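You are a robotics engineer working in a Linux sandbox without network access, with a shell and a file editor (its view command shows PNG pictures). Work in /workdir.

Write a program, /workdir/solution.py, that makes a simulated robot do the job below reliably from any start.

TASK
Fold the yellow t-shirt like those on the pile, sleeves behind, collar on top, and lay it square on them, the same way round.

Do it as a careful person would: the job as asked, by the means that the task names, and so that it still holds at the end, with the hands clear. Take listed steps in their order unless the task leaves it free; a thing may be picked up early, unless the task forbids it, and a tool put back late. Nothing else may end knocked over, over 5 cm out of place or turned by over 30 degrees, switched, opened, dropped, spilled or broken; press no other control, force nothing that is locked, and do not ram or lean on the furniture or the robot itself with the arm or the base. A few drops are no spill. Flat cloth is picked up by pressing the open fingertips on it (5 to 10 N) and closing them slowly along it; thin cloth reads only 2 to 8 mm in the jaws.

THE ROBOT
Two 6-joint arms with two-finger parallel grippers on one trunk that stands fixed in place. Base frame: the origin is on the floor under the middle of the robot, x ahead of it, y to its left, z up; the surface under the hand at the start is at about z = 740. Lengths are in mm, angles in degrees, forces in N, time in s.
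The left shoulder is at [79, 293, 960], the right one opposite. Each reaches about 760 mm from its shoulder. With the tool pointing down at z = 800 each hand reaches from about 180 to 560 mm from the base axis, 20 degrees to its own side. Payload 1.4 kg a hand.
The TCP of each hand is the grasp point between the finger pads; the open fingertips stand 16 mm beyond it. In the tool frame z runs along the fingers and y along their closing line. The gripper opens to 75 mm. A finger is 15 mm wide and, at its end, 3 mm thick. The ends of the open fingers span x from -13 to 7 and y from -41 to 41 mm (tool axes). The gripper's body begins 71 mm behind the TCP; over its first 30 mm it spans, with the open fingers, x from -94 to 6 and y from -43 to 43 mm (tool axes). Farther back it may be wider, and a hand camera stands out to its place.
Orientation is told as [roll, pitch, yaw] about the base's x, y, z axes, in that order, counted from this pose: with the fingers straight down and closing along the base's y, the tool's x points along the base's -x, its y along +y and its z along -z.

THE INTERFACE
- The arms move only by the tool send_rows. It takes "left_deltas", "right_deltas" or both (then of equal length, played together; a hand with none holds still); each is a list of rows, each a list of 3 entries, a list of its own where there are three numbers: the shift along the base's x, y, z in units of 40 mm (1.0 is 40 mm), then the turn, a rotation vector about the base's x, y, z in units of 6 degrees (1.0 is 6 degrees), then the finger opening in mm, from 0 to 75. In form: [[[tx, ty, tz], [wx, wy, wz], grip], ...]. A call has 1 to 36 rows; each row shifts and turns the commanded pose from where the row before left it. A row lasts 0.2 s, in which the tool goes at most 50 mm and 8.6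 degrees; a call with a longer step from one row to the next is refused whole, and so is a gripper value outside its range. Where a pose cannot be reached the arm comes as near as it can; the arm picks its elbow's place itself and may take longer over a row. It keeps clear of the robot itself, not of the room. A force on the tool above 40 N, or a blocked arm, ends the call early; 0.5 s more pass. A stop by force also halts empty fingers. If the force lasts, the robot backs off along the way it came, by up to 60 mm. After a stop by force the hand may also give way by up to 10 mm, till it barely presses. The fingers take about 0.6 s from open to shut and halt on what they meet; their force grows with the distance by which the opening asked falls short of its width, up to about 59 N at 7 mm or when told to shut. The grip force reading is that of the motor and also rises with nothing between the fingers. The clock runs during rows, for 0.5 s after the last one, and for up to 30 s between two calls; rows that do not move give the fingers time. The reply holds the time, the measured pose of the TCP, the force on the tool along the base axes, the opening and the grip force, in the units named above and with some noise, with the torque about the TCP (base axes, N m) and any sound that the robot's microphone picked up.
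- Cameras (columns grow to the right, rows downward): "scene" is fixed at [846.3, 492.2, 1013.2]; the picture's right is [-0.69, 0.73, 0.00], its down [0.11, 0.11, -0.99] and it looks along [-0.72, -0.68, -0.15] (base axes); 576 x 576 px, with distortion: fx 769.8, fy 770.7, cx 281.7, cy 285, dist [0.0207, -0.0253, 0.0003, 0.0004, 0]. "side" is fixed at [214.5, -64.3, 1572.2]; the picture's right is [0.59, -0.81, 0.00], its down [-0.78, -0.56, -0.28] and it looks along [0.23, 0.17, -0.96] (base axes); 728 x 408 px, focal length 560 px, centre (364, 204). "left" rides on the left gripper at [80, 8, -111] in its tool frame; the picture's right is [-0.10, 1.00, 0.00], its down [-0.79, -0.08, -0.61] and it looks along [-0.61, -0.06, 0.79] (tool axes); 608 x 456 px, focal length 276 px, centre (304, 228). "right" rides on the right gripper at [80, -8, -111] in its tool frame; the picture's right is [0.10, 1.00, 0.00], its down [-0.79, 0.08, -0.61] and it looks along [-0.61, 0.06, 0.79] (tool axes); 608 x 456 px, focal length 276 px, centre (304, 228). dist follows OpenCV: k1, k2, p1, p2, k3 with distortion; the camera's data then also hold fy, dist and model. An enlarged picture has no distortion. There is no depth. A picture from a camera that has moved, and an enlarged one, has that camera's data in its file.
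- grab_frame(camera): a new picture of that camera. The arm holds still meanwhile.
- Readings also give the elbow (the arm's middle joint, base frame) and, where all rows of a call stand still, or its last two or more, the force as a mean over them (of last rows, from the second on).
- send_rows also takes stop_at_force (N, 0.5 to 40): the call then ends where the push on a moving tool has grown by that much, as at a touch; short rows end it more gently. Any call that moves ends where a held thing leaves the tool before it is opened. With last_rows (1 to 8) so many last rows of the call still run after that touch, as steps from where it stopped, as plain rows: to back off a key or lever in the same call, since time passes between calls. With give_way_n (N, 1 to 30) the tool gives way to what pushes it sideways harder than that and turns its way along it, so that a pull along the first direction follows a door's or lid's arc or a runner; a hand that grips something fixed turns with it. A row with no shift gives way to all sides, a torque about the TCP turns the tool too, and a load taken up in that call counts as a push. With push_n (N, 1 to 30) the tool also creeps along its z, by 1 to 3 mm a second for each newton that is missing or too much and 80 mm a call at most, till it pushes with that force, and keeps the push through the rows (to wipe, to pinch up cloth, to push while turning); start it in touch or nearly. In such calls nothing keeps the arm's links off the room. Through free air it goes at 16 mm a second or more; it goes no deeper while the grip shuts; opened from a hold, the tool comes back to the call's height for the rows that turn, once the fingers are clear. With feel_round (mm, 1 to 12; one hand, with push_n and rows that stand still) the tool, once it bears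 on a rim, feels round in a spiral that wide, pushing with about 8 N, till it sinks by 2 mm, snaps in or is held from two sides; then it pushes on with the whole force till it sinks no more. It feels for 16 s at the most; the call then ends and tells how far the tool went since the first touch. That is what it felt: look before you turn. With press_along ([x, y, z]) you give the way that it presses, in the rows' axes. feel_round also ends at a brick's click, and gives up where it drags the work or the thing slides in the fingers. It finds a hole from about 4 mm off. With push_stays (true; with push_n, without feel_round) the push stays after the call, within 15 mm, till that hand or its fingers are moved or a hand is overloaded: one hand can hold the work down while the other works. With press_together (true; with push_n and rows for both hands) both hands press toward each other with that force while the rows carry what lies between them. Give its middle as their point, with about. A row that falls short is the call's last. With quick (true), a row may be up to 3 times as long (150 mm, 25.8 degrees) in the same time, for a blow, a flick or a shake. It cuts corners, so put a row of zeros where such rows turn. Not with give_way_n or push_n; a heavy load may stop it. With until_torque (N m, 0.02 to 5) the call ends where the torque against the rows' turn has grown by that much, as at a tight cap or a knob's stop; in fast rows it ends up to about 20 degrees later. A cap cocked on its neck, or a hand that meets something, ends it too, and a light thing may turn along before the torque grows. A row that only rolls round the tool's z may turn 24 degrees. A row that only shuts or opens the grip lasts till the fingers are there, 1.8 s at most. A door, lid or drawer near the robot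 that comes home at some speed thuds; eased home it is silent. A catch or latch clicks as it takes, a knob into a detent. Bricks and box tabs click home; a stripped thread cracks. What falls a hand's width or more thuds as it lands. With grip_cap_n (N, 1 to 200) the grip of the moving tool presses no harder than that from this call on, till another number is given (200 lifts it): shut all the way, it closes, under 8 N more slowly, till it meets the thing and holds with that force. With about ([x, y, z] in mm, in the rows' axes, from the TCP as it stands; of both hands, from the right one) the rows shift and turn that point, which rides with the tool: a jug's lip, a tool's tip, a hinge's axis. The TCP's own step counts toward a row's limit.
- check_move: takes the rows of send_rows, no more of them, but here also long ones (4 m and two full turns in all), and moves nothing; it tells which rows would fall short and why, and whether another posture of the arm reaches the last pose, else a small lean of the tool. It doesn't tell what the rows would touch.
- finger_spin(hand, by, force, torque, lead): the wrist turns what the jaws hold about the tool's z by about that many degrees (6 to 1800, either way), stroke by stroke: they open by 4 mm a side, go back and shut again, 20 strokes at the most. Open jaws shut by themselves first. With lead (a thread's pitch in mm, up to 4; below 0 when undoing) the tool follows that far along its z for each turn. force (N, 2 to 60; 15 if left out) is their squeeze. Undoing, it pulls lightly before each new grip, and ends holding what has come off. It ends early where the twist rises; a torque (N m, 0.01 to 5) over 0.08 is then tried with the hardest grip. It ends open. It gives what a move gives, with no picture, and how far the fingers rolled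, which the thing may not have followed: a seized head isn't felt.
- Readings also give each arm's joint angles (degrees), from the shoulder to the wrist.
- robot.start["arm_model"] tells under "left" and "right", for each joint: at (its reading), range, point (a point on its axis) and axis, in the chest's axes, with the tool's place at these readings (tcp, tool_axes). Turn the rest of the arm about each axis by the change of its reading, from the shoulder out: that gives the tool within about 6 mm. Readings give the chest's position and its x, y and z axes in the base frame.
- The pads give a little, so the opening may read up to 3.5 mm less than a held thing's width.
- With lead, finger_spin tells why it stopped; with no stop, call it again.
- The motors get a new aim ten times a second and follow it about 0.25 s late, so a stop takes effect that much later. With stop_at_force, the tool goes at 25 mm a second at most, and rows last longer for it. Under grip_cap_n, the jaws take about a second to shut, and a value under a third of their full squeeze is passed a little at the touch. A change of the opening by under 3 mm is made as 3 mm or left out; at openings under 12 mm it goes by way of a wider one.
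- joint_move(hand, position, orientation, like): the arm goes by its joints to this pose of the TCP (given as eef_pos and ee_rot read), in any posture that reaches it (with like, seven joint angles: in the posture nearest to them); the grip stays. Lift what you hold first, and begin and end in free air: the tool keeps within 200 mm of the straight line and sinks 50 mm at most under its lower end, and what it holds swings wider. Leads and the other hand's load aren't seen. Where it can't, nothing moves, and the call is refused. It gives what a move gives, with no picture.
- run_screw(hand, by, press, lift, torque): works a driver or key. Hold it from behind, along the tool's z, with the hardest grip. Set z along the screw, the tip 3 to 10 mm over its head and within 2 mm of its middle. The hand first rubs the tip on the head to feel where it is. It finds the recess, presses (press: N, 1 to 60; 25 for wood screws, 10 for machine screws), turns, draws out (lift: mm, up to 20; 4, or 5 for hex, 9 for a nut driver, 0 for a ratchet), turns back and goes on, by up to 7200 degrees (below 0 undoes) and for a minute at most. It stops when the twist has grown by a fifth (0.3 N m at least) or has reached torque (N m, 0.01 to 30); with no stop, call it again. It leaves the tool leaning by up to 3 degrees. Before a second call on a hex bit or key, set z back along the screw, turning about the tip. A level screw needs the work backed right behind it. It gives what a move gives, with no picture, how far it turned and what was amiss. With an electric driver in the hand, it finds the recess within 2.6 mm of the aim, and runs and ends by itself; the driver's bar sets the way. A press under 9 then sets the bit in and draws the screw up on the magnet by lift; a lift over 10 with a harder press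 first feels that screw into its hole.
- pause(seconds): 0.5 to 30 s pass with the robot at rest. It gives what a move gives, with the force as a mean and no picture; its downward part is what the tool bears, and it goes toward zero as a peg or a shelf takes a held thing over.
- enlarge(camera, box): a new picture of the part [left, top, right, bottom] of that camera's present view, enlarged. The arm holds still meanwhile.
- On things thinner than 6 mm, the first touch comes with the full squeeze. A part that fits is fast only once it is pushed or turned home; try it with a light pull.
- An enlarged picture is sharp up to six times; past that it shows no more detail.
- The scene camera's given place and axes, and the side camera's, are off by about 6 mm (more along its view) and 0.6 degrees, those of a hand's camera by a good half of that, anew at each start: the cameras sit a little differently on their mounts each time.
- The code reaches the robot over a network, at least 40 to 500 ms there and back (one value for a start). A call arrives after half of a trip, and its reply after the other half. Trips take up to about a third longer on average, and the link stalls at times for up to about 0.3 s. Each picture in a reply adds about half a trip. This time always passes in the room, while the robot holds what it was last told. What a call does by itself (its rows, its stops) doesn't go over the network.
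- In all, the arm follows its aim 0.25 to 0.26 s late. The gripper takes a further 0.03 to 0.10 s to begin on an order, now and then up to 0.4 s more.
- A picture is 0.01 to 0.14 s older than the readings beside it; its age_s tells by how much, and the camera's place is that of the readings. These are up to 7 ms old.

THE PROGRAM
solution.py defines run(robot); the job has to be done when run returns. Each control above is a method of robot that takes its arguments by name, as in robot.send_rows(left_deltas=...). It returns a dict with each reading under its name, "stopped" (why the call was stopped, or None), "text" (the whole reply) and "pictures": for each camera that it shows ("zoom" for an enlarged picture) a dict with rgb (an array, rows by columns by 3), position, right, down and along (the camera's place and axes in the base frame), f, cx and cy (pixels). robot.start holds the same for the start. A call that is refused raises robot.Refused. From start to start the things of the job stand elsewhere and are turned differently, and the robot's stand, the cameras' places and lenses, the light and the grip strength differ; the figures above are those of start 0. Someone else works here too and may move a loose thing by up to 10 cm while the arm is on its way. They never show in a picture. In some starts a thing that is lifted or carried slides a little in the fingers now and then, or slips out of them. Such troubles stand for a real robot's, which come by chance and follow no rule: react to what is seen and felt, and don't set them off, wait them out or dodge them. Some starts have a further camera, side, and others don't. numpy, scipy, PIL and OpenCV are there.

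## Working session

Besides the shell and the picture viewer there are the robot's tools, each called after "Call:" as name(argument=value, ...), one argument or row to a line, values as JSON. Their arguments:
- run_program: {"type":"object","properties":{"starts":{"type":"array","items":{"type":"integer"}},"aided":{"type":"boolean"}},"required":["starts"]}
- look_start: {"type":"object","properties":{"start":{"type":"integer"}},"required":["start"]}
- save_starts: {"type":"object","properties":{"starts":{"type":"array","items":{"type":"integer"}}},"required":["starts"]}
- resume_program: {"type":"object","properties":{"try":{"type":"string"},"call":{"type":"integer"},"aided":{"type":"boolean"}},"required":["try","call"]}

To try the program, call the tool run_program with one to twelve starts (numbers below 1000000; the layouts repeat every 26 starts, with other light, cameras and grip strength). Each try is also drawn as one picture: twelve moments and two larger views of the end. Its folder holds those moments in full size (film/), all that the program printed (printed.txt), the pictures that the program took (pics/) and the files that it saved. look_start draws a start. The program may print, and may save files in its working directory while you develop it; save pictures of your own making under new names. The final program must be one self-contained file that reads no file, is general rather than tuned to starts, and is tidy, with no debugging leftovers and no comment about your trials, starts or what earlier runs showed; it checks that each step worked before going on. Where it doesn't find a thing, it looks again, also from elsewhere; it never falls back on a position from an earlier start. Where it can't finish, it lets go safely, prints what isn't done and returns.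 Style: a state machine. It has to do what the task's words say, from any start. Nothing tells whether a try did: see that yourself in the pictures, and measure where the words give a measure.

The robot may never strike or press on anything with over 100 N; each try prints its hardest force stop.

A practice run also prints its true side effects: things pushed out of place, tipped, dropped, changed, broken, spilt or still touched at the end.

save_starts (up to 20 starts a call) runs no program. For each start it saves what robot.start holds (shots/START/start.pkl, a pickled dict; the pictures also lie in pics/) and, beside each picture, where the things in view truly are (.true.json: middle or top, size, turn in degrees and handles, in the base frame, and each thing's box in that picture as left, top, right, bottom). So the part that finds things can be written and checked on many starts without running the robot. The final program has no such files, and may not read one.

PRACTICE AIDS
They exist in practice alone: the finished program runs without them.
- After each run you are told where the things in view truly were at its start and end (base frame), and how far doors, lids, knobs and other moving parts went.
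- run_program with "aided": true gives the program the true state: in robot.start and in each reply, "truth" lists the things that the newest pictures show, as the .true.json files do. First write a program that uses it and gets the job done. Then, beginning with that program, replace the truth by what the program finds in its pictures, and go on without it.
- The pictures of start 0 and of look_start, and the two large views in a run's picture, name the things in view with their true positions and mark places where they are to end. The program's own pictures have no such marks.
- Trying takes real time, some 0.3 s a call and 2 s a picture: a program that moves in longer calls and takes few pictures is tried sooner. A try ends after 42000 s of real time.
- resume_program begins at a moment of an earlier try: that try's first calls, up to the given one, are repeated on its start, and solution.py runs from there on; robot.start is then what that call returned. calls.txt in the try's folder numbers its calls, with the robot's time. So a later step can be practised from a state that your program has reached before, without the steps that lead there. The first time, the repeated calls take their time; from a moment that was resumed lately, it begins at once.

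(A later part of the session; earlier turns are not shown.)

View /workdir/dev/v.jpg

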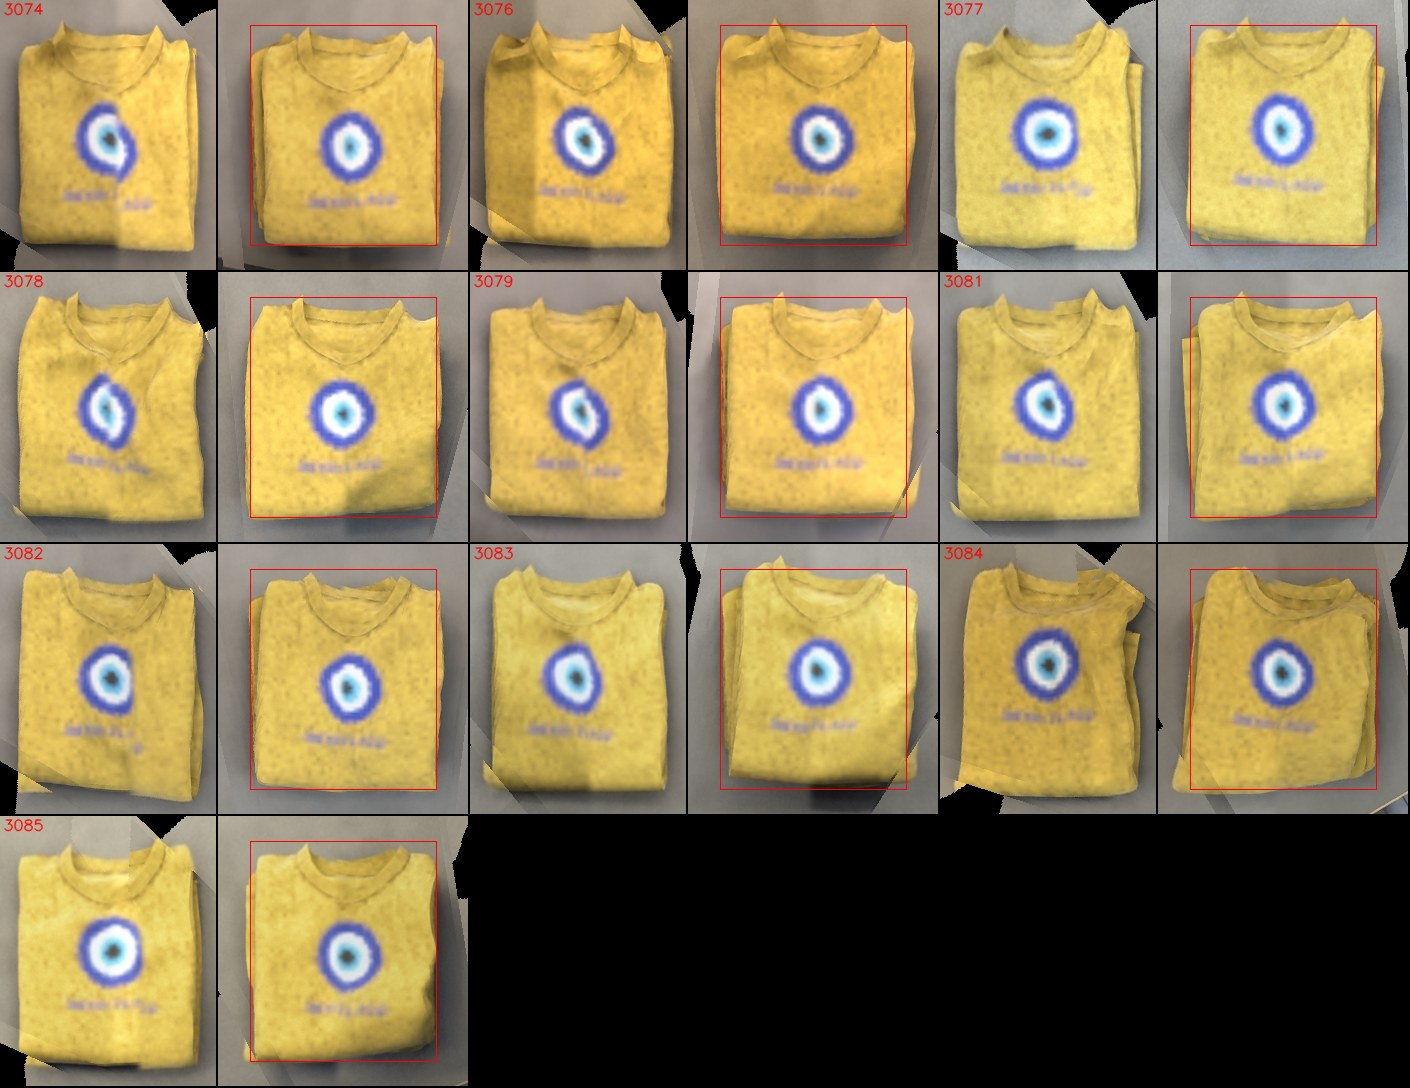

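View /workdir/runs/090_start3075/film.png

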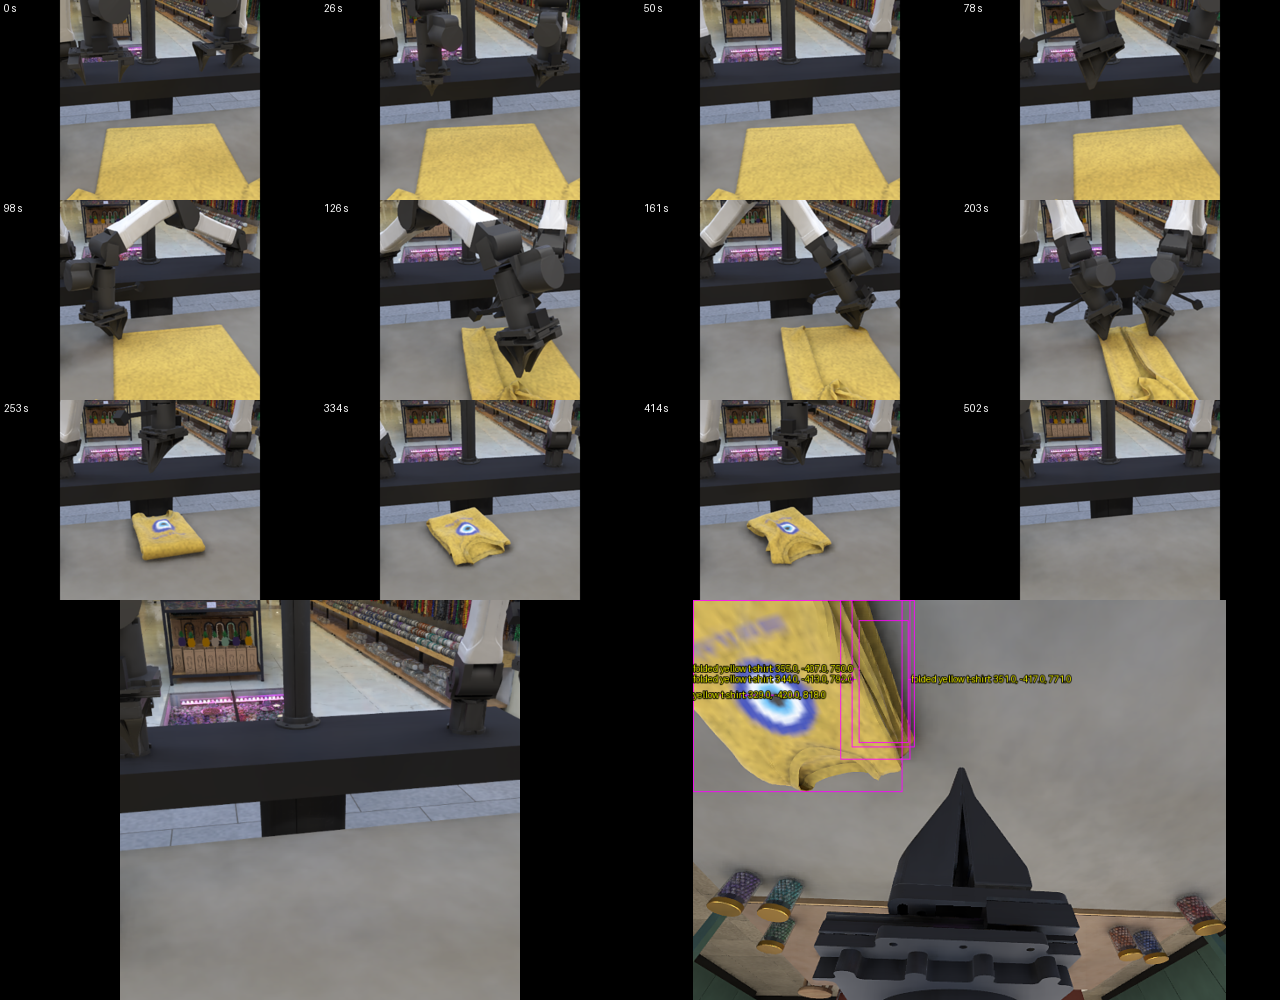

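View /workdir/runs/090_start3080/film.png

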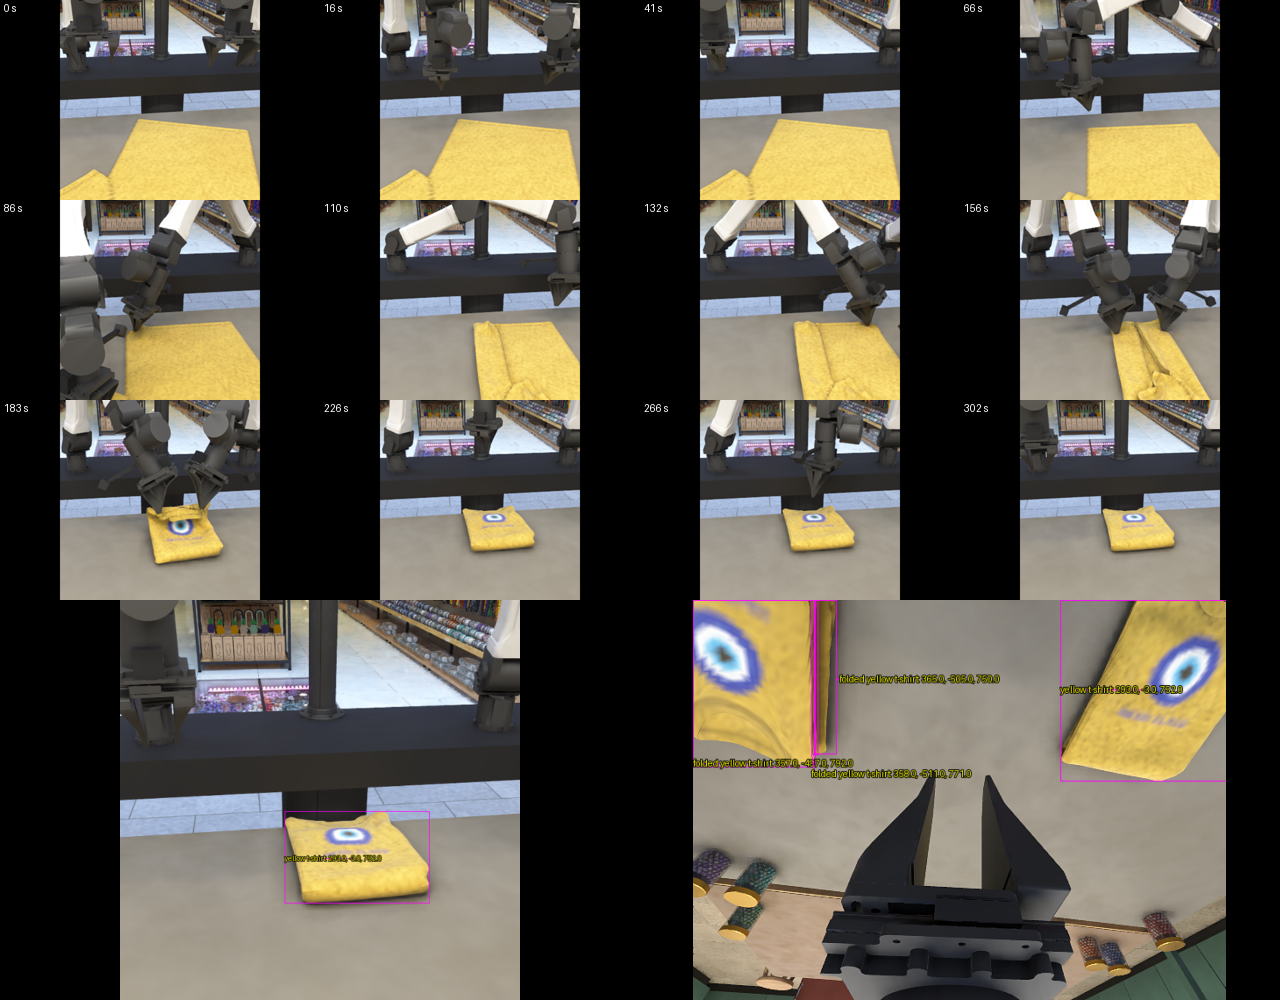

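```bash
cd /workdir && sed -n 266,291p src/d_job.py && sed -n 1,175p src/c_skills.py
```

```text
        return self.check_package

    def inspect(self):
        """See that the shirt lies on top, with its print over that of the pile and its edges on the pile's."""
        pile, middle = self.pile, np.r_[self.pile.middle()[:2], self.top[2] + 22]
        views = look_round(self.rig, self.arm, middle)
        patch = Patch(views, pile.frame, (110, 0), self.top[2] + 8, ((-120, 340), (-220, 220)))
        right, left = np.median(patch.sides(20, pile.length - 45)[:, 1:], 0) * (-1, 1) - pile.width / 2
        near, far = -np.median(patch.ends(-60, 60)[:, 1]), patch.collar()[0] - pile.length
        mark = find_print(views, middle)
        if max(right, left) > 80 or (mark is not None and mark[2] < self.top[2] + 12):
            return self.draw_back
        if mark is None or max(right, left, near, far, *np.abs(mark - self.top)[:2]) > NEAT:
            self.undone = "the folded shirt does not lie square on the pile"
        elif max(near + far, right + left, pile.length - self.package.length, pile.width - self.package.width) > NEAT:
            self.undone = "the shirt on the pile is not folded to the size of the others"
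        else:
            self.undone = None
        return self.finish

    def finish(self):
        self.rig.travel({arm: self.rig.rest(arm) for arm in self.rig.arms})


def run(robot):
    Job(robot).run()


# ---------------------------------------------------------------- looking

def shoot(rig, arms):
    """A view by each of the arms. A picture is older than its readings, so the soft joints first come to rest."""
    rig.take(rig.robot.pause(seconds=0.5))
    return [View(rig, arm, rig.robot.grab_frame(camera=arm.name)["pictures"][arm.name]) for arm in arms]


def look(rig, *stations):
    views = []
    for station in stations:
        rig.travel(station)
        views += shoot(rig, station)
    return views


def mirrored(rig, tip, yaw=0.0, pitch=0.0, middle=0.0):
    """A pose for the left hand and its mirror image for the right, fingers shut."""
    return {arm: Pose((tip[0], middle + arm.side * tip[1], tip[2]), attitude(0, pitch, arm.side * yaw), 0)
            for arm in rig.arms}


def vantage(arm, target, yaw, distance):
    """A pose whose camera has the target in the part of its picture that the fingers leave free."""
    across = heading(bearing(target - arm.points[0]) + 90)
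    for lean in sorted(range(-20, 55, 5), key=abs):
        axes = turn(across, -lean) @ attitude(0, 0, yaw)
        camera = target - distance * (turn(axes[:, 1], -20) @ axes[:, 2])
        pose = Pose(camera - axes @ CAMERA, axes, 0)
        if arm.solve(pose, arm.zero, margin=6) is not None:
            return pose
    raise Trouble(f"the {arm.name} camera cannot be brought over {np.round(target)}")


def look_across(rig, middle):
    """Views of cloth in front of the robot, by both hands from its two sides."""
    x, y = np.clip(middle[:2], (340, -60), (445, 60))
    return look(rig, *[mirrored(rig, (x + step, 115, 935), -90, -18, y) for step in (-35, 35)])


def look_round(rig, arm, middle):
    """Views of a folded shirt by one hand, from above its two sides."""
    out = bearing(middle - arm.points[0])
    first = 1 if wrap(bearing(-arm.goal.axes[:, 0]) - out) > 0 else -1
    stations = [{arm: vantage(arm, middle + step * heading(out), out + 80 * side, 330)}
                for side, step in ((first, -35), (first, 35), (-first, 35), (-first, -35))]
    other = rig.other(arm)
    if np.linalg.norm(other.goal.tip - rig.rest(other).tip) > 20:
        rig.travel({other: rig.rest(other), **stations[0]})
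    return look(rig, *stations)


def doubt(rig, patch):
    """Ask for a new look at a shirt that seems to have moved, unless such a look has found it at this very place."""
    middle = patch.points[patch.mask].mean(0)
    if rig.doubted is None or np.linalg.norm(middle - rig.doubted) > 10:
        rig.doubted = middle
        raise Trouble("the shirt does not seem to be where it was")


def confirm(rig, arms, patch):
    """From just above the shirt, make sure that it still lies where it was measured. Gives the views."""
    views = shoot(rig, arms)
    if any(patch.missing(view) > 0.18 for view in views):
        doubt(rig, patch)
    return views


# ---------------------------------------------------------------- handling cloth

FRONT = 204.0                                   # a low camera nearer than this meets the robot's mount
HOLDS = np.array([(45, 125), (45, -125), (365, 135), (365, -135)])      # places to press on a flat shirt
HEM_CORNER, SLEEVE_END = (4, 171), (301, 239)   # where a flat shirt's side is pinched
BOTH_PLIES = 1.25                               # the jaws' least opening on a shirt's front and back together
HEM_ROLLS = (25, 45)                            # the hand rolls the hem over, from the pinch to laying it down
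ARC_STEPS, ARC_LOOK = 22, 17                    # the steps of the collar's arc, and those up to a look at the fold
BEND = 10                                       # the length of cloth that the round of the collar's fold takes up
TAUT, ROLL_ON = 20, 6                           # the pull that lays the collar flat, and how far it rolls the fold on
COLLAR_WIPE = 25                                # how far the fingers stroke the shoulders as they let go
JAWS, BEFORE = 50, 22                           # scooping an edge: the opening, and the finger's way outside it
UNDER = (15, 19, 22, 22)                        # its way under the edge, try by try
ALL_PLIES = (6.0, 5.5, 5.0, 4.5)                # the jaws' least opening on a folded shirt, try by try
BALANCE = 0.49                                  # the share of its length at which a folded shirt hangs level
# The hand's way over the pile, as (distance short of the place, height above the pile, lean of the tool).
ONTO_PILE = ((201, 25, 35), (131, 55, 25), (93, 88, 18), (54, 120, 12), (25, 88, 12), (1, 53, 14), (-16, 22, 18))


def touch(rig, poses, force):
    """Set the fingertips down on the poses from above and press with the force."""
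    rig.go({arm: pose.but(22 * UP) for arm, pose in poses.items()})
    rig.settle(poses)
    rig.follow({arm: [pose.but(height * UP) for height in (18, 13, 9, 5, 2)]
                + [pose.but(press=share * force) for share in (0.2, 0.5, 0.8, 1)] for arm, pose in poses.items()})
    for _ in range(4):
        rise = {arm: arm.pose().tip[2] - arm.goal.tip[2] for arm in poses}
        off = [arm for arm in poses if abs(rise[arm]) > 1.5]
        if not off:
            return
        rig.follow({arm: [arm.goal.but(rise[arm] * UP)] for arm in off})


def press_along(rig, paths, force):
    """From above the paths' beginnings: press on the cloth, move it along them and lift off."""
    touch(rig, {arm: path[0] for arm, path in paths.items()}, force)
    rig.follow({arm: [pose.but((arm.goal.tip[2] - path[0].tip[2]) * UP, press=force) for pose in path[1:]]
                for arm, path in paths.items()})
    rig.carry({arm: [arm.goal.but(height * UP, press=0) for height in (0, 8, 25, 55)] for arm in paths})


def hold_pairs(start, end):
    """Pairs of holds for sliding a flat shirt, those first that pull the cloth rather than push it."""
    grid = np.stack(np.meshgrid(np.arange(10, 440, 20.0), np.arange(-250, 251, 20.0)), -1).reshape(-1, 2)
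    cloth = grid[[cv2.pointPolygonTest(np.float32(outline(PATTERN)), point, False) > 0 for point in grid.tolist()]]
    drag = start.local(end.point(*cloth.T)) - cloth
    drag /= np.linalg.norm(drag, axis=1)[:, None] + 1e-6
    centre = cloth.mean(0)
    load = np.r_[drag.mean(0), ((cloth - centre) * drag[:, ::-1]).mean(0) @ (1, -1)]

    def pushing(pair):
        a, b = pair - centre
        forces = np.linalg.lstsq([[1, 0, 1, 0], [0, 1, 0, 1], [-a[1], a[0], -b[1], b[0]]], load, rcond=None)[0]
        apart = (a - b) / np.linalg.norm(a - b)
        return min(sum(1.3 * np.linalg.norm(force) - force @ arm / np.linalg.norm(arm)
                       for force, arm in ((forces[:2] + t * apart, a), (forces[2:] - t * apart, b)))
                   for t in np.linspace(-0.5, 1, 16))
    return sorted(HOLDS[[(0, 1), (2, 3), (2, 1), (0, 3), (2, 0), (1, 3)]], key=pushing)


def slide(rig, start, end, pairs):
    """Slide the shirt from one frame to another, each hand pressing on it, with the first pair in reach."""
    count = int(np.linalg.norm(start.point(*HOLDS.T) - end.point(*HOLDS.T), axis=1).max() / 12) + 2
    shift, spin = end.origin - start.origin, wrap(end.angle - start.angle)
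    frames = [Frame(*(start.origin + t * shift)[:2], start.angle + t * spin) for t in np.r_[0, ease(count)]]

    def path(arm, hold, other, yaw, lean):
        taut = 3 * (hold - other) / np.linalg.norm(hold - other)
        tips = [frame.point(*(hold + taut * min(1, k / 3)), CLOTH) for k, frame in enumerate(frames)]
        if hold[0] < PATTERN[1, 0]:
            axes = [attitude(0, -lean, -arm.side * yaw)] * len(tips)
        else:
            axes = arm.leans([tip + 60 * UP for tip in tips], bearing(tips[-1] - arm.points[0]))
        return [Pose(tip, tool, 0) for tip, tool in zip(tips, axes)]

    for left, right in pairs:
        for posture in ((80, 30), (80, 40), (0, -8), (45, 0)):
            try:
                paths = {rig.left: path(rig.left, left, right, *posture),
                         rig.right: path(rig.right, right, left, *posture)}
            except Trouble:
                continue
            above = {arm: poses[0].but(60 * UP) for arm, poses in paths.items()}
            if rig.allows({arm: [above[arm]] + [pose.but(-5 * UP, press=4) for pose in poses] + [poses[-1].but(50 * UP)]
                           for arm, poses in paths.items()}) and rig.tries(above):
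                press_along(rig, paths, 4)
                return
    raise Trouble("the hands do not reach the shirt")


def shove(rig, arm, patch, start, end, spin, attempt=0):
    """Move a folded shirt under the two open fingertips, from start to end, and turn it on the way."""
    first, last = (bearing(point - arm.points[0]) for point in (start, end))
    count = int(max(abs(spin) / 6, np.linalg.norm(end - start) / 12)) + 2
    turned, shares = spin + np.clip(spin, -4.5, 4.5), np.r_[0, ease(count)]      # the cloth follows a little late
    yaws = ((first + last - turned) / 2 if abs(spin) > 30 else last - turned) + shares * turned
    tips = [np.r_[(start + t * (end - start))[:2], TABLE + 8] for t in shares]
    path = [Pose(tip, tool, 75) for tip, tool in zip(tips, arm.leans(tips, yaws))]
    rig.travel({arm: path[0].but(85 * UP, grip=0)})
    confirm(rig, [arm], patch)
    rig.follow({arm: [arm.goal.but(grip=75)]})
    press_along(rig, {arm: path}, 3 + attempt)


def closing_line(pose, toward):
```

```bash
cd /workdir && cat src/a_motion.py
```

```text
"""Fold a t-shirt that lies face down and lay it square on the pile beside it."""
from collections import Counter

import cv2
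import numpy as np
from scipy.spatial.transform import Rotation

TABLE = 740.0                                   # height of the work surface
UP = np.array([0.0, 0.0, 1.0])
TOOL_DOWN = np.diag([-1.0, 1.0, -1.0])
TIP = np.array([-3.0, 0.0, 16.0])               # between the fingertips, tool axes
FINGER = 15.0                                   # a finger's width
JOINTS = [0, 1, 3, 4, 5, 6]                     # the readings that are real joints
STICTION = np.array([0.35, 1.1, 1.0, 1.1, 0.4, 0.7])     # degrees a joint trails its aim
SOFTNESS = np.array([0.72, 0.72, 0.72, 5.7, 5.7, 5.7])   # degrees per N m
CAMERA = np.array([83.0, 0.0, -127.0])          # a hand's camera from the fingertips, tool axes


class Trouble(Exception):
    """A step could not be carried out as planned."""


# ---------------------------------------------------------------- geometry

def turn(axis, degrees):
    """Rotation matrix about a unit axis."""
    x, y, z = axis
    c, s = np.cos(np.radians(degrees)), np.sin(np.radians(degrees))
    k = 1 - c
    return np.array([[c + x * x * k, x * y * k - z * s, x * z * k + y * s],
                     [y * x * k + z * s, c + y * y * k, y * z * k - x * s],
                     [z * x * k - y * s, z * y * k + x * s, c + z * z * k]])


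def rotvec(matrix):
    return Rotation.from_matrix(matrix).as_rotvec(degrees=True)


def from_rotvec(vector):
    angle = np.linalg.norm(vector)
    return turn(vector / angle, angle) if angle > 1e-9 else np.eye(3)


def attitude(roll=0.0, pitch=0.0, yaw=0.0):
    """Tool axes for the robot's own roll, pitch and yaw."""
    return turn(UP, yaw) @ turn((0, 1, 0), pitch) @ turn((1, 0, 0), roll) @ TOOL_DOWN


def heading(degrees):
    return np.array([np.cos(np.radians(degrees)), np.sin(np.radians(degrees)), 0.0])


def bearing(vector):
    return float(np.degrees(np.arctan2(vector[1], vector[0])))


def wrap(degrees):
    return (degrees + 180.0) % 360.0 - 180.0


def ease(count):
    """Fractions of a motion that starts and ends softly, without the leading zero."""
    t = np.arange(1, count + 1) / count
    return 0.4 * t + 0.6 * (3 - 2 * t) * t * t


class Frame:
    """A place on the table: u runs along the heading, v to its left."""

    def __init__(self, x, y, angle):
        self.origin = np.array([x, y, 0.0])
        self.angle = float(angle)
        self.u, self.v = heading(angle), heading(angle + 90)

    def point(self, u, v, z=TABLE):
        return self.origin + np.multiply.outer(u, self.u) + np.multiply.outer(v, self.v) + z * UP

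    def local(self, points):
        offset = np.asarray(points)[..., :2] - self.origin[:2]
        return np.stack([offset @ self.u[:2], offset @ self.v[:2]], -1)


class Pose:
    """Fingertip place, tool axes, finger opening and downward press of one hand."""

    def __init__(self, tip, axes, grip, press=0.0):
        self.tip, self.axes, self.grip, self.press = np.array(tip, float), axes, grip, press

    def but(self, shift=0.0, **changes):
        fields = dict(tip=self.tip + shift, axes=self.axes, grip=self.grip, press=self.press)
        return Pose(**{**fields, **changes})

    def toward(self, other, t):
        axes = from_rotvec(t * rotvec(other.axes @ self.axes.T)) @ self.axes
        return Pose(self.tip + t * (other.tip - self.tip), axes,
                    self.grip + t * (other.grip - self.grip),
                    self.press + t * (other.press - self.press))


# ---------------------------------------------------------------- the arms

class Arm:
    """Kinematics, calibration and command state of one arm."""

    def __init__(self, name, start):
        model, chest = start["arm_model"][name], np.array(start["chest position"])
        self.name, self.side = name, 1 if name == "left" else -1
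        self.zero = np.array(model["at"])[JOINTS]
        self.limits = np.array(model["range"])[JOINTS]
        self.points = np.array(model["point"])[JOINTS] + chest
        axes = np.array(model["axis"])[JOINTS]
        self.axes = axes / np.linalg.norm(axes, axis=1)[:, None]
        self.tcp = np.array(model["tcp"]) + chest
        self.tool = Rotation.from_matrix(np.array(model["tool_axes"]).T).as_matrix()
        self.errors = np.zeros(15)      # joint zeros, camera turn and shift, base shift
        self.tones = 0.1, 0.5           # how yellow the bare table and the cloth are to its camera
        self.read(start)
        self.aim = self.q.copy()        # the joint angles that the robot is commanded to
        self.trim = np.zeros(6)
        self.goal = self.pose()

    def read(self, reply):
        self.q = np.array(reply[self.name + "_joint angles"])[JOINTS]
        self.gap = reply[self.name + "_finger_gap"]

    def holds(self):
        """Whether there is cloth between the jaws."""
        return self.goal.grip == 0 and 0.6 < self.gap < 25

    def chain(self, q):
        """TCP, tool axes, and every joint's point and axis at these joint angles."""
        rot, shift, points, axes = np.eye(3), np.zeros(3), [], []
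        for point, axis, angle in zip(self.points, self.axes, q - self.zero):
            points.append(rot @ point + shift)
            axes.append(rot @ axis)
            step = turn(axis, angle)
            shift = shift + rot @ (point - step @ point)
            rot = rot @ step
        return rot @ self.tcp + shift, rot @ self.tool, np.array(points), np.array(axes)

    def true_chain(self, q, errors=None):
        errors = self.errors if errors is None else errors
        tcp, tool, points, axes = self.chain(q + errors[:6])
        return tcp + errors[12:], tool, points + errors[12:], axes

    def pose(self, q=None):
        tcp, tool, _, _ = self.true_chain(self.q if q is None else q)
        return Pose(tcp + tool @ TIP, tool, self.gap)

    def solve(self, pose, seed=None, margin=3.5):
        """Joint readings that put the hand at the pose, or None."""
        q = np.array(self.q if seed is None else seed)
        target = pose.tip - pose.axes @ TIP
        low, high = self.limits[:, 0] + margin, self.limits[:, 1] - margin
        low[2] = 20 + margin                    # the elbow is never stretched straight
        for _ in range(40):
            tcp, tool, points, axes = self.true_chain(q)
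            miss = np.r_[target - tcp, 200 * np.radians(rotvec(pose.axes @ tool.T))]
            if np.linalg.norm(miss) < 0.3:
                return q
            jacobian = np.c_[np.cross(axes, tcp - points), 200 * axes].T
            step = np.degrees(jacobian.T @ np.linalg.solve(jacobian @ jacobian.T + 100 * np.eye(6), miss))
            moved = np.clip(q + step * min(1.0, 25 / np.abs(step).max()), low, high)
            if np.abs(moved - q).max() < 0.01:
                break
            q = moved
        return None

    def leans(self, tips, yaws, least=0.0):
        """For a path of tips, tool axes that lean about the closing line no more than reach demands."""
        pitches, q = [least], self.zero
        for tip, yaw in zip(tips, np.broadcast_to(yaws, len(tips))):
            tip = tip + 15 * heading(bearing(tip - self.points[0]))       # reach to spare
            for pitch in np.arange(max(least, pitches[-1] - 4), 62, 2):
                found = self.solve(Pose(tip, attitude(0, -pitch, yaw), 0), q, margin=5)
                if found is not None:
                    break
            else:
                raise Trouble(f"the {self.name} hand does not reach {np.round(tip)}")
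            q = found
            pitches.append(pitch)
        steps = np.abs(np.subtract.outer(np.arange(len(tips)), np.arange(len(tips))))
        pitches = (np.array(pitches[1:]) - 3.0 * steps).max(1)
        return [attitude(0, -pitch, yaw) for pitch, yaw in zip(pitches, np.broadcast_to(yaws, len(tips)))]

    def within_reach(self, path, seed=None):
        """The path with the tool tipped away from the shoulder, or toward it, as far as reach demands."""
        def tipped(pose, degrees):
            return pose.but(axes=turn(heading(bearing(pose.tip - self.points[0]) + 90), -degrees) @ pose.axes)
        needs, q = [], self.q if seed is None else seed
        for pose in path:
            last = needs[-1] if needs else 0
            for degrees in sorted(range(-40, 70, 2), key=lambda d: abs(d - np.sign(last) * max(abs(last) - 4, 0))):
                found = self.solve(tipped(pose, degrees), q, margin=5)
                if found is not None:
                    break
            else:
                raise Trouble(f"the {self.name} hand does not reach {np.round(pose.tip)}")
            q = found
            needs.append(degrees)
        slope = 2.5 * np.abs(np.subtract.outer(np.arange(len(path)), np.arange(len(path))))
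        needs = np.maximum(needs - slope, 0).max(1) + np.minimum(needs + slope, 0).min(1)
        return [tipped(pose, degrees) for pose, degrees in zip(path, needs)]

    def aims(self, poses):
        """Joint commands for the poses, with a lead for friction and for the press."""
        q, commands = self.q, []
        drag = np.clip((self.aim - self.q) / STICTION, -1, 1)
        for pose in poses:
            ahead = self.solve(pose, q, margin=1)
            if ahead is None:
                raise Trouble(f"the {self.name} hand does not reach {np.round(pose.tip)}")
            drag = np.clip(drag + (ahead - q) / 0.25, -1, 1)
            q = ahead
            _, _, points, axes = self.true_chain(q)
            torque = np.cross(axes, pose.tip - points) @ (-pose.press * UP) / 1000
            command = q + STICTION * drag + SOFTNESS * torque + self.trim
            commands.append(np.clip(command, self.limits[:, 0] + 1.5, self.limits[:, 1] - 1.5))
        return commands

    def rows(self, commands, grips):
        """Rows for send_rows, and for each the share that it uses of the longest step allowed."""
        tcp, tool, _, _ = self.chain(self.aim)
        rows, shares = [], []
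        for command, grip in zip(commands, grips):
            next_tcp, next_tool, _, _ = self.chain(command)
            shift, spin = next_tcp - tcp, rotvec(next_tool @ tool.T)
            rows.append([(shift / 40).tolist(), (spin / 6).tolist(), float(np.clip(grip, 0, 75))])
            shares.append(max(np.linalg.norm(shift) / 48, np.linalg.norm(spin) / 8.3))
            tcp, tool = next_tcp, next_tool
        return rows, shares


class Rig:
    """Moves both arms along poses given in true coordinates."""

    def __init__(self, robot):
        self.robot = robot
        self.left, self.right = Arm("left", robot.start), Arm("right", robot.start)
        self.arms = (self.left, self.right)
        self.doubted = None             # where the shirt was last thought to have moved from

    def other(self, arm):
        return self.right if arm is self.left else self.left

    def take(self, reply):
        for arm in self.arms:
            arm.read(reply)

    def plan(self, paths):
        """Rows for paths played together; a step that is too long is split."""
        count = max(len(path) for path in paths.values())
        paths = {arm: path + [path[-1]] * (count - len(path)) for arm, path in paths.items()}
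        aims = {arm: arm.aims(path) for arm, path in paths.items()}
        shares = [arm.rows(aims[arm], [0] * count)[1] for arm in paths]
        parts = np.ceil(np.max(shares, 0) * 1.02 + 1e-6).astype(int)
        plans = {}
        for arm, path in paths.items():
            commands, grips = [], []
            for before, after, pose, n in zip([arm.aim] + aims[arm], aims[arm], path, parts):
                commands += [before + (after - before) * k / n for k in range(1, n + 1)]
                grips += [pose.grip] * n
            plans[arm] = commands, arm.rows(commands, grips)[0]
        return plans

    def follow(self, paths):
        """Play one list of poses per arm. Raises Trouble where the robot stops or falls short."""
        plans = self.plan(paths)
        count = len(next(iter(plans.values()))[0])
        for first in range(0, count, 36):
            last = min(first + 36, count)
            deltas = {arm.name + "_deltas": rows[first:last] for arm, (_, rows) in plans.items()}
            reply = self.robot.send_rows(**deltas)
            self.take(reply)
            short = [f"{key}: {reply[key]}" for key in reply if "out of reach" in key]
            if reply["stopped"] or short:
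                for arm in paths:
                    arm.aim, arm.trim = arm.q.copy(), np.zeros(6)
                    arm.goal = arm.pose().but(grip=paths[arm][0].grip)
                raise Trouble(str(reply["stopped"] or short[0]))
            for arm, (commands, _) in plans.items():
                arm.aim = commands[last - 1]
        for arm, path in paths.items():
            arm.goal = path[-1]

    def carry(self, paths):
        """Follow paths on which the tools may tip as reach demands."""
        self.follow({arm: arm.within_reach(path) for arm, path in paths.items()})

    def hindrance(self, paths):
        """What keeps the arms from following the paths; nothing if they stay clear of the robot and of each other."""
        stride = -(-max(len(path) for path in paths.values()) // 35)
        thinned = {arm: path[stride - 1::stride] + path[-1:] for arm, path in paths.items()}
        try:
            deltas = {arm.name + "_deltas": arm.rows(arm.aims(path), [pose.grip for pose in path])[0]
                      for arm, path in thinned.items()}
        except Trouble as trouble:
            return str(trouble)
        verdict = self.robot.check_move(**deltas)["text"]
        return "" if "every row is in reach" in verdict else verdict

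    def allows(self, paths):
        return not self.hindrance(paths)

    @staticmethod
    def line(legs, speed=30.0, spin=6.0):
        """Straight paths of equal length, for {arm: (from, to)}; speeds are per row."""
        count = 1
        for start, end in legs.values():
            count = max(count, np.linalg.norm(end.tip - start.tip) / speed,
                        np.linalg.norm(rotvec(end.axes @ start.axes.T)) / spin)
        return {arm: [start.toward(end, t).but(grip=end.grip) for t in ease(int(np.ceil(count)))]
                for arm, (start, end) in legs.items()}

    def route(self, *stations, speed=30.0, spin=6.0):
        """Paths through stations, each a dict of poses by arm."""
        at = {arm: arm.goal for station in stations for arm in station}
        paths = {arm: [] for arm in at}
        for station in stations:
            legs = {arm: (at[arm], station.get(arm, at[arm])) for arm in at}
            for arm, part in self.line(legs, speed, spin).items():
                paths[arm] += part
            at.update(station)
        return paths

    def go(self, *stations, speed=30.0, spin=6.0):
        self.follow(self.route(*stations, speed=speed, spin=spin))

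    def sweep(self, station):
        """Paths to a station through free air, straight in the joints."""
        legs, count = {}, 1
        for arm, pose in station.items():
            start, end = arm.solve(arm.goal, margin=0), arm.solve(pose, arm.zero)
            if end is None:
                raise Trouble(f"the {arm.name} hand does not reach {np.round(pose.tip)}")
            legs[arm] = arm.q if start is None else start, end
            count = max(count, np.linalg.norm(pose.tip - arm.goal.tip) / 36,
                        np.linalg.norm(rotvec(pose.axes @ arm.goal.axes.T)) / 6.3)
        paths = {}
        for arm, (start, end) in legs.items():
            floor = min(arm.goal.tip[2], station[arm].tip[2])
            poses = [arm.pose(start + t * (end - start)) for t in ease(int(count) + 1)]
            paths[arm] = [pose.but(max(floor - pose.tip[2], 0) * UP, grip=station[arm].grip) for pose in poses]
        return paths

    def tries(self, station):
        """Move to the station if there is a clear way; tells whether there was."""
        for way in (self.sweep, self.route):
            paths = way(station)
            if self.allows(paths):
                self.follow(paths)
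                return True
        return False

    def travel(self, station):
        """Bring empty hands to a station: together, or one by one with the other out of the way."""
        station = {arm: arm.within_reach([pose], arm.zero)[0] for arm, pose in station.items()}
        if self.tries(station):
            return
        waiting = [arm for arm in self.arms if not arm.holds()]
        for lift in (0, 0, 40):
            for arm in waiting if lift else ():
                self.tries({arm: arm.within_reach([arm.goal.but(lift * UP)])[0]})
            waiting = [arm for arm in waiting if not self.tries({arm: self.rest(arm)})]
        for arm, pose in station.items():
            if not self.tries({arm: pose}):
                raise Trouble(f"the {arm.name} hand finds no clear way to {np.round(pose.tip)}")

    @staticmethod
    def rest(arm):
        return Pose((340, arm.side * 250, 945), attitude(), 0)

    def nudge(self, arm, shift):
        """Shift an open hand without regard to where it is commanded to."""
        rows = [[(share * shift / 40).tolist(), [0, 0, 0], 30] for share in (0, 0.1, 0.2, 0.2, 0.25, 0.25)]
        self.take(self.robot.send_rows(**{arm.name + "_deltas": rows}))
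        arm.aim, arm.goal = arm.q.copy(), arm.pose().but(grip=30)

    def homes(self, arm):
        """Bring an arm to rest by its joints, after which its command is known exactly; tells whether it went."""
        pose = self.rest(arm)
        q = arm.solve(pose, arm.zero)
        tcp, tool, _, _ = arm.chain(q)
        angles = Rotation.from_matrix(tool @ TOOL_DOWN.T).as_euler("xyz", degrees=True)
        try:
            self.take(self.robot.joint_move(hand=arm.name, position=tcp.tolist(), orientation=angles.tolist(),
                                            like=np.insert(q, 2, 0).tolist()))
        except self.robot.Refused:
            return False
        arm.aim, arm.goal = q, pose.but(grip=30)
        return True

    def withdraw(self):
        """From any state: open the jaws, lift the hands and bring the arms to rest, in stages if they are hemmed in."""
        for arm in self.arms:
            self.nudge(arm, np.clip(TABLE + 150 - arm.pose().tip[2], 0, 120) * UP)
        waiting = self.arms
        for _ in range(5):
            waiting = [arm for arm in waiting if not self.homes(arm)]
            for arm in waiting:
                self.nudge(arm, np.clip(self.rest(arm).tip - arm.pose().tip, -60, 60))

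    def settle(self, arms):
        """Take out what friction has left between the hands and their goals."""
        for attempt in range(2):
            off = [arm for arm in arms if np.linalg.norm(arm.pose().tip - arm.goal.tip) > 2]
            if not off:
                break
            for arm in off:
                wanted = arm.solve(arm.goal, margin=0)
                if attempt and wanted is not None:
                    arm.trim = np.clip(0.8 * (wanted - arm.q), -1.5, 1.5)
            self.follow({arm: [arm.goal] * 2 for arm in off})
        for arm in arms:
            arm.trim = np.zeros(6)
```

```bash
cd /workdir && ls runs/090_start3080; sed -n 195,245p runs/090_start3080/calls.txt | cut -c1-260; cat dev/hook.py; ls dev | tail -40
```

```text
calls.txt
film
film.png
pics
printed.txt
solution.py
195 204.7 s grab_frame
196 204.9 s check_move
197 205.8 s send_rows
198 206.9 s pause
199 207.0 s grab_frame
200 207.3 s check_move
201 213.5 s send_rows
202 214.6 s pause
203 214.7 s grab_frame
204 215.5 s send_rows
205 216.5 s send_rows
206 218.5 s send_rows
207 220.7 s send_rows
208 221.5 s joint_move
209 222.9 s joint_move
210 222.9 s check_move
211 225.1 s send_rows
212 226.2 s pause
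213 226.3 s grab_frame
214 226.4 s check_move
215 227.4 s send_rows
216 228.4 s pause
217 228.5 s grab_frame
218 228.6 s check_move
219 234.4 s send_rows
220 235.5 s pause
221 235.6 s grab_frame
222 235.7 s check_move
223 236.7 s send_rows
224 237.7 s pause
225 237.8 s grab_frame
226 238.1 s check_move
227 239.5 s send_rows
228 240.5 s pause
229 240.7 s grab_frame
230 242.0 s send_rows
231 243.0 s send_rows
232 244.8 s send_rows
233 247.0 s send_rows
234 247.7 s joint_move
235 249.1 s joint_move
236 249.2 s check_move
237 251.4 s send_rows
238 252.4 s pause
239 252.5 s grab_frame
240 252.6 s check_move
241 253.6 s send_rows
242 254.7 s pause
243 254.7 s grab_frame
244 254.9 s check_move
245 260.7 s send_rows


# ---- development harness
import os, glob, pickle, time, traceback
START = int(os.path.basename(os.getcwd()).split('start')[1].split('_')[0]) if 'start' in os.path.basename(os.getcwd()) else 0
OUT = open('out.txt', 'w', buffering=1)
np.set_printoptions(linewidth=200, formatter={'float': lambda v: '%.1f' % v})
def say(*a): print(*a, file=OUT)
RESUME = None; STOP = None; TRACE = (); SNAPS = {}
class Halt(BaseException): pass
class Spy:
    def __init__(s, robot): s.r = robot; s.start = robot.start; s.n = 0; s.truth = {}; s.clock = 0; s.note(robot.start); s.state = ''; s.k = 0
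    def note(s, r):
        for t in r.get('truth') or []:
            if 'own_corners' in t: s.truth['shirt'] = t
            elif 'folded' in t['name'] and t['centre'][2] > 785: s.truth['pile'] = t
    def tell(s, label):
        t = s.truth.get('shirt')
        if t: say('TRUTH', label, dict(c=np.array(t['own_corners']).round().astype(int).tolist(), neck=t['neck'], top=t['top_z'], centre=t.get('centre'), size=t.get('size'), k=t['corners'], pile=[s.truth.get('pile', {}).get(k) for k in ('centre', 'yaw')]))
    def snap(s, cam, name):
        try: p = s.grab_frame(camera=cam)['pictures'][cam]['rgb']
        except Exception: return
        cv2.imwrite('s_%03d_%s.jpg' % (s.n, name), p[..., ::-1])
    def zoom(s, rig, arm, name):
        x, y = s.box; p = s.enlarge(camera=arm.name, box=[x - 90, y - 70, x + 90, y + 70])['pictures']['zoom']['rgb']
        cv2.imwrite('s_%03d_%s.jpg' % (s.n, name), p[::-1, ::-1, ::-1])
    def __getattr__(s, name):
        f = getattr(s.r, name)
        if name == 'Refused': return f
        def call(**k):
            r = f(**k); s.n += 1; s.note(r)
            if name in ('send_rows', 'joint_move', 'pause'):
                s.clock = r['clock']
                say('  #%d %s t=%.1f' % (s.n, name[:5], r['clock']), *['%s %s %s g%.1f F%s' % (h[0], np.array(r[h + '_eef_pos']), np.array(r[h + '_ee_rot']), r[h + '_finger_gap'], np.array(r[h + '_ft_force'])) for h in ('left', 'right') if h + '_deltas' in k or k.get('hand') == h], r['stopped'] or '', [r[x] for x in r if 'reach' in x] or '')
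            if name == 'check_move' and 'every row is in reach' not in r['text']: say('  #%d check' % s.n, r['text'][:260].replace('\n', ' '))
            return r
        return call
def freeze(o):
    if isinstance(o, Arm): return ('arm', o.name)
    if isinstance(o, (Frame, Pose, Folded, Patch, View)): return ('obj', type(o).__name__, {k: freeze(v) for k, v in o.__dict__.items() if k != 'yellow'})
    if isinstance(o, list): return [freeze(x) for x in o]
    return o
def thaw(o, rig):
    if isinstance(o, tuple) and len(o) and isinstance(o[0], str):
        if o[0] == 'arm': return getattr(rig, o[1])
        if o[0] == 'obj':
            c = globals()[o[1]]; x = c.__new__(c); x.__dict__.update({k: thaw(v, rig) for k, v in o[2].items()})
            if o[1] == 'View': x.yellow = yellowness(x.rgb)
            return x
    if isinstance(o, list): return [thaw(x, rig) for x in o]
    return o
def keep(name, V):
    pickle.dump([(v.arm.name, v.q, v.arm.errors, v.rgb, v.focal, v.centre, v.mount_place, v.mount_axes, v.clear.astype(np.uint8)) for v in V], open('v_%s.pkl' % name, 'wb'))
def report(s, f, label):
    if 'pile' not in s.truth: return
    t, p = s.truth['shirt'], s.truth['pile']; L = lambda q: (f.frame.local(np.array(q, float)) - (f.length / 2, 0)).round().astype(int).tolist()
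    say('REP', label, 'hem', L(t['own_corners'][:2]), 'slv', L(t['own_corners'][2:]), 'neck', L(t['neck']), 'c', L(t['centre']), 'top', int(t['top_z']), *(('pile', L(p['centre']), '%.0f' % wrap(p['yaw'] + 90 - f.frame.angle)) if label != 'package' else ()))
def overhang(job, views):
    pile = job.pile; patch = Patch(views, pile.frame, (110, 0), job.top[2] + 8, ((-120, 340), (-220, 220)))
    right, left = np.median(patch.sides(20, pile.length - 45)[:, 1:], 0) * (-1, 1) - pile.width / 2
    return np.array([-np.median(patch.ends(-60, 60)[:, 1]), patch.collar()[0] - pile.length, right, left])
def mark_of(job, views):
    m = find_print(views, np.r_[job.pile.middle()[:2], job.top[2] + 22])
    return None if m is None else np.r_[job.pile.frame.local(m) - job.pile.frame.local(job.top), m[2] - job.top[2]]
def brief(p): return None if p is None else '%s %.1f L %.0f W %.0f neck %.0f like %.1f' % (p.middle()[:2], p.frame.angle, p.length, p.width, 0, p.likeness)
def after(name, call):
    f = globals()[name]
    def g(*a, **k):
        r = f(*a, **k); call(r, *a, **k); return r
    globals()[name] = g
def looked(V, rig, *a):
    s = rig.robot; s.V = V; s.k += 1; keep('%02d_%s' % (s.k, s.state), V); s.tell('%02d_%s' % (s.k, s.state))
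after('look', looked)
after('fit_shirt', lambda r, *a: say('FIT', r[0].origin[:2], '%.1f share %.2f' % (r[0].angle, r[2])))
after('pinch', lambda r, rig, g: say('PINCH', [(a.name, a.gap) for a in g]))
after('scoop', lambda r, rig, arm, *a: (say('SCOOP', arm.gap, arm.goal.tip)))
_missing = Patch.missing
def missing(p, v): r = _missing(p, v); say('MISSING %.2f' % r); return r
Patch.missing = missing
_smooth = smooth_out
def smooth_out(rig, arm, outward):
    say('NOTE lag', Frame(0, 0, bearing(outward) + 90).local(arm.pose().tip - arm.goal.tip), '%.1f' % (arm.pose().tip[2] - arm.goal.tip[2])); _smooth(rig, arm, outward)
after('collar_path', lambda r, arm, held, strip, length, pull, sideways, lean, roll: arm.side > 0 and say('COLLAR', lean, roll, '%.0f %.0f' % (length, pull)))
after('lower_length', lambda r, V, f: (say('LOWER', r), keep('lower%d' % len(glob.glob('v_lower*')), V)))
_follow = Rig.follow
def follow(rig, paths, **k):
    s = rig.robot
    _follow(rig, paths, **k)
    if s.state in TRACE and s.state != 'lay_on' and any(a.gap > 0.6 and a.goal.grip in (0, 24, 30) for a in paths): s.snap('scene', s.state); s.tell('trace')
Rig.follow = follow
def watched(name):
    f = getattr(Job, name)
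    def state(job):
        s = job.rig.robot; s.state = name; say('STATE', name, 'call', s.n, 't %.0f' % s.clock)
        data = dict(state=name, k=s.k, job={k: freeze(v) for k, v in job.__dict__.items() if k not in ('rig', 'views', 'find_shirt')}, views=freeze(job.views) if name == 'fold_side' and len(job.sides) == 1 else [],
                    arms={a.name: {k: freeze(v) for k, v in a.__dict__.items()} for a in job.rig.arms})
        pickle.dump(data, open('st_%03d_%s.pkl' % (s.n, name), 'wb'))
        if STOP and STOP(job, name): raise Halt()
        try: r = f(job)
        except Exception as e: say('TROUBLE', name, repr(e)); say([t.name for t in traceback.extract_tb(e.__traceback__)][2:]); raise
        if name in ('find_pile', 'check_pile'): say('PILE', brief(job.pile), job.top[2])
        if name in ('check_strip',) and job.strip or r is not None and r.__name__ == 'draw_in': say('STRIP', brief(job.strip), job.strip.patch.sides(10, 420)[::25, 1:].T.astype(int).tolist())
        if name == 'check_package': say('PACKAGE', brief(job.package))
        if name == 'inspect': say('OVERHANG', overhang(job, s.V)); say('MARK', mark_of(job, s.V)); report(s, job.pile, 'final')
        if name == 'check_package': report(s, job.package, 'package')
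        if name == 'find_shirt': say('ERRORS', job.rig.left.errors, job.rig.right.errors)
        return r
    state.__name__ = name; setattr(Job, name, state)
for _n in [k for k, v in vars(Job).items() if callable(v) and k not in ('__init__', 'run', 'second_look', 'measure_pile', 'fold_lines', 'stage') and v.__code__.co_argcount == 1]: watched(_n)
def variant(k): pass
def run(robot):
    spy = Spy(robot); variant(START // 26); job = None
    if RESUME and type(robot).__name__ != 'Dry':
        folder, call = RESUME(robot.start); path = sorted(glob.glob('/workdir/runs/%s/st_%03d_*.pkl' % (folder, call)), key=os.path.getmtime)[0]; data = pickle.load(open(path, 'rb'))
        spy.start = {**pickle.load(open('/workdir/shots/%d/start.pkl' % (START % 26), 'rb')), **robot.start}; spy.n = call; spy.k = data['k']
        job = Job(spy)
        for a in job.rig.arms: a.__dict__.update({k: thaw(v, job.rig) for k, v in data['arms'][a.name].items()}); a.read(robot.start)
        job.__dict__.update({k: thaw(v, job.rig) for k, v in data['job'].items()}); job.views = thaw(data['views'], job.rig)
        job.visits[data['state']] -= 1; job.find_shirt = getattr(job, data['state'])
    try: (job or Job(spy)).run()
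    except Halt: pass
    except Exception as e: say(traceback.format_exc()); print('CRASH', repr(e)[:150])
t6.py
t7.py
t8.py
t9.py
t_cal.py
t_mask.py
t_pile.py
t_pile2.py
t_reach.py
t_stereo.py
tpl.py
tplfit.py
v.jpg
v0.py
v069.jpg
v078.jpg
v1.py
v10.py
v2.jpg
v2.py
v3.py
v4.py
v5.py
v6.py
v7.py
v8.py
v9.py
widths.py
x1.py
x2.py
x3.py
x4.py
x5.py
x6.py
x7.py
x8.py
x9.py
x_parts.py
x_resume.py
x_slide.py
```

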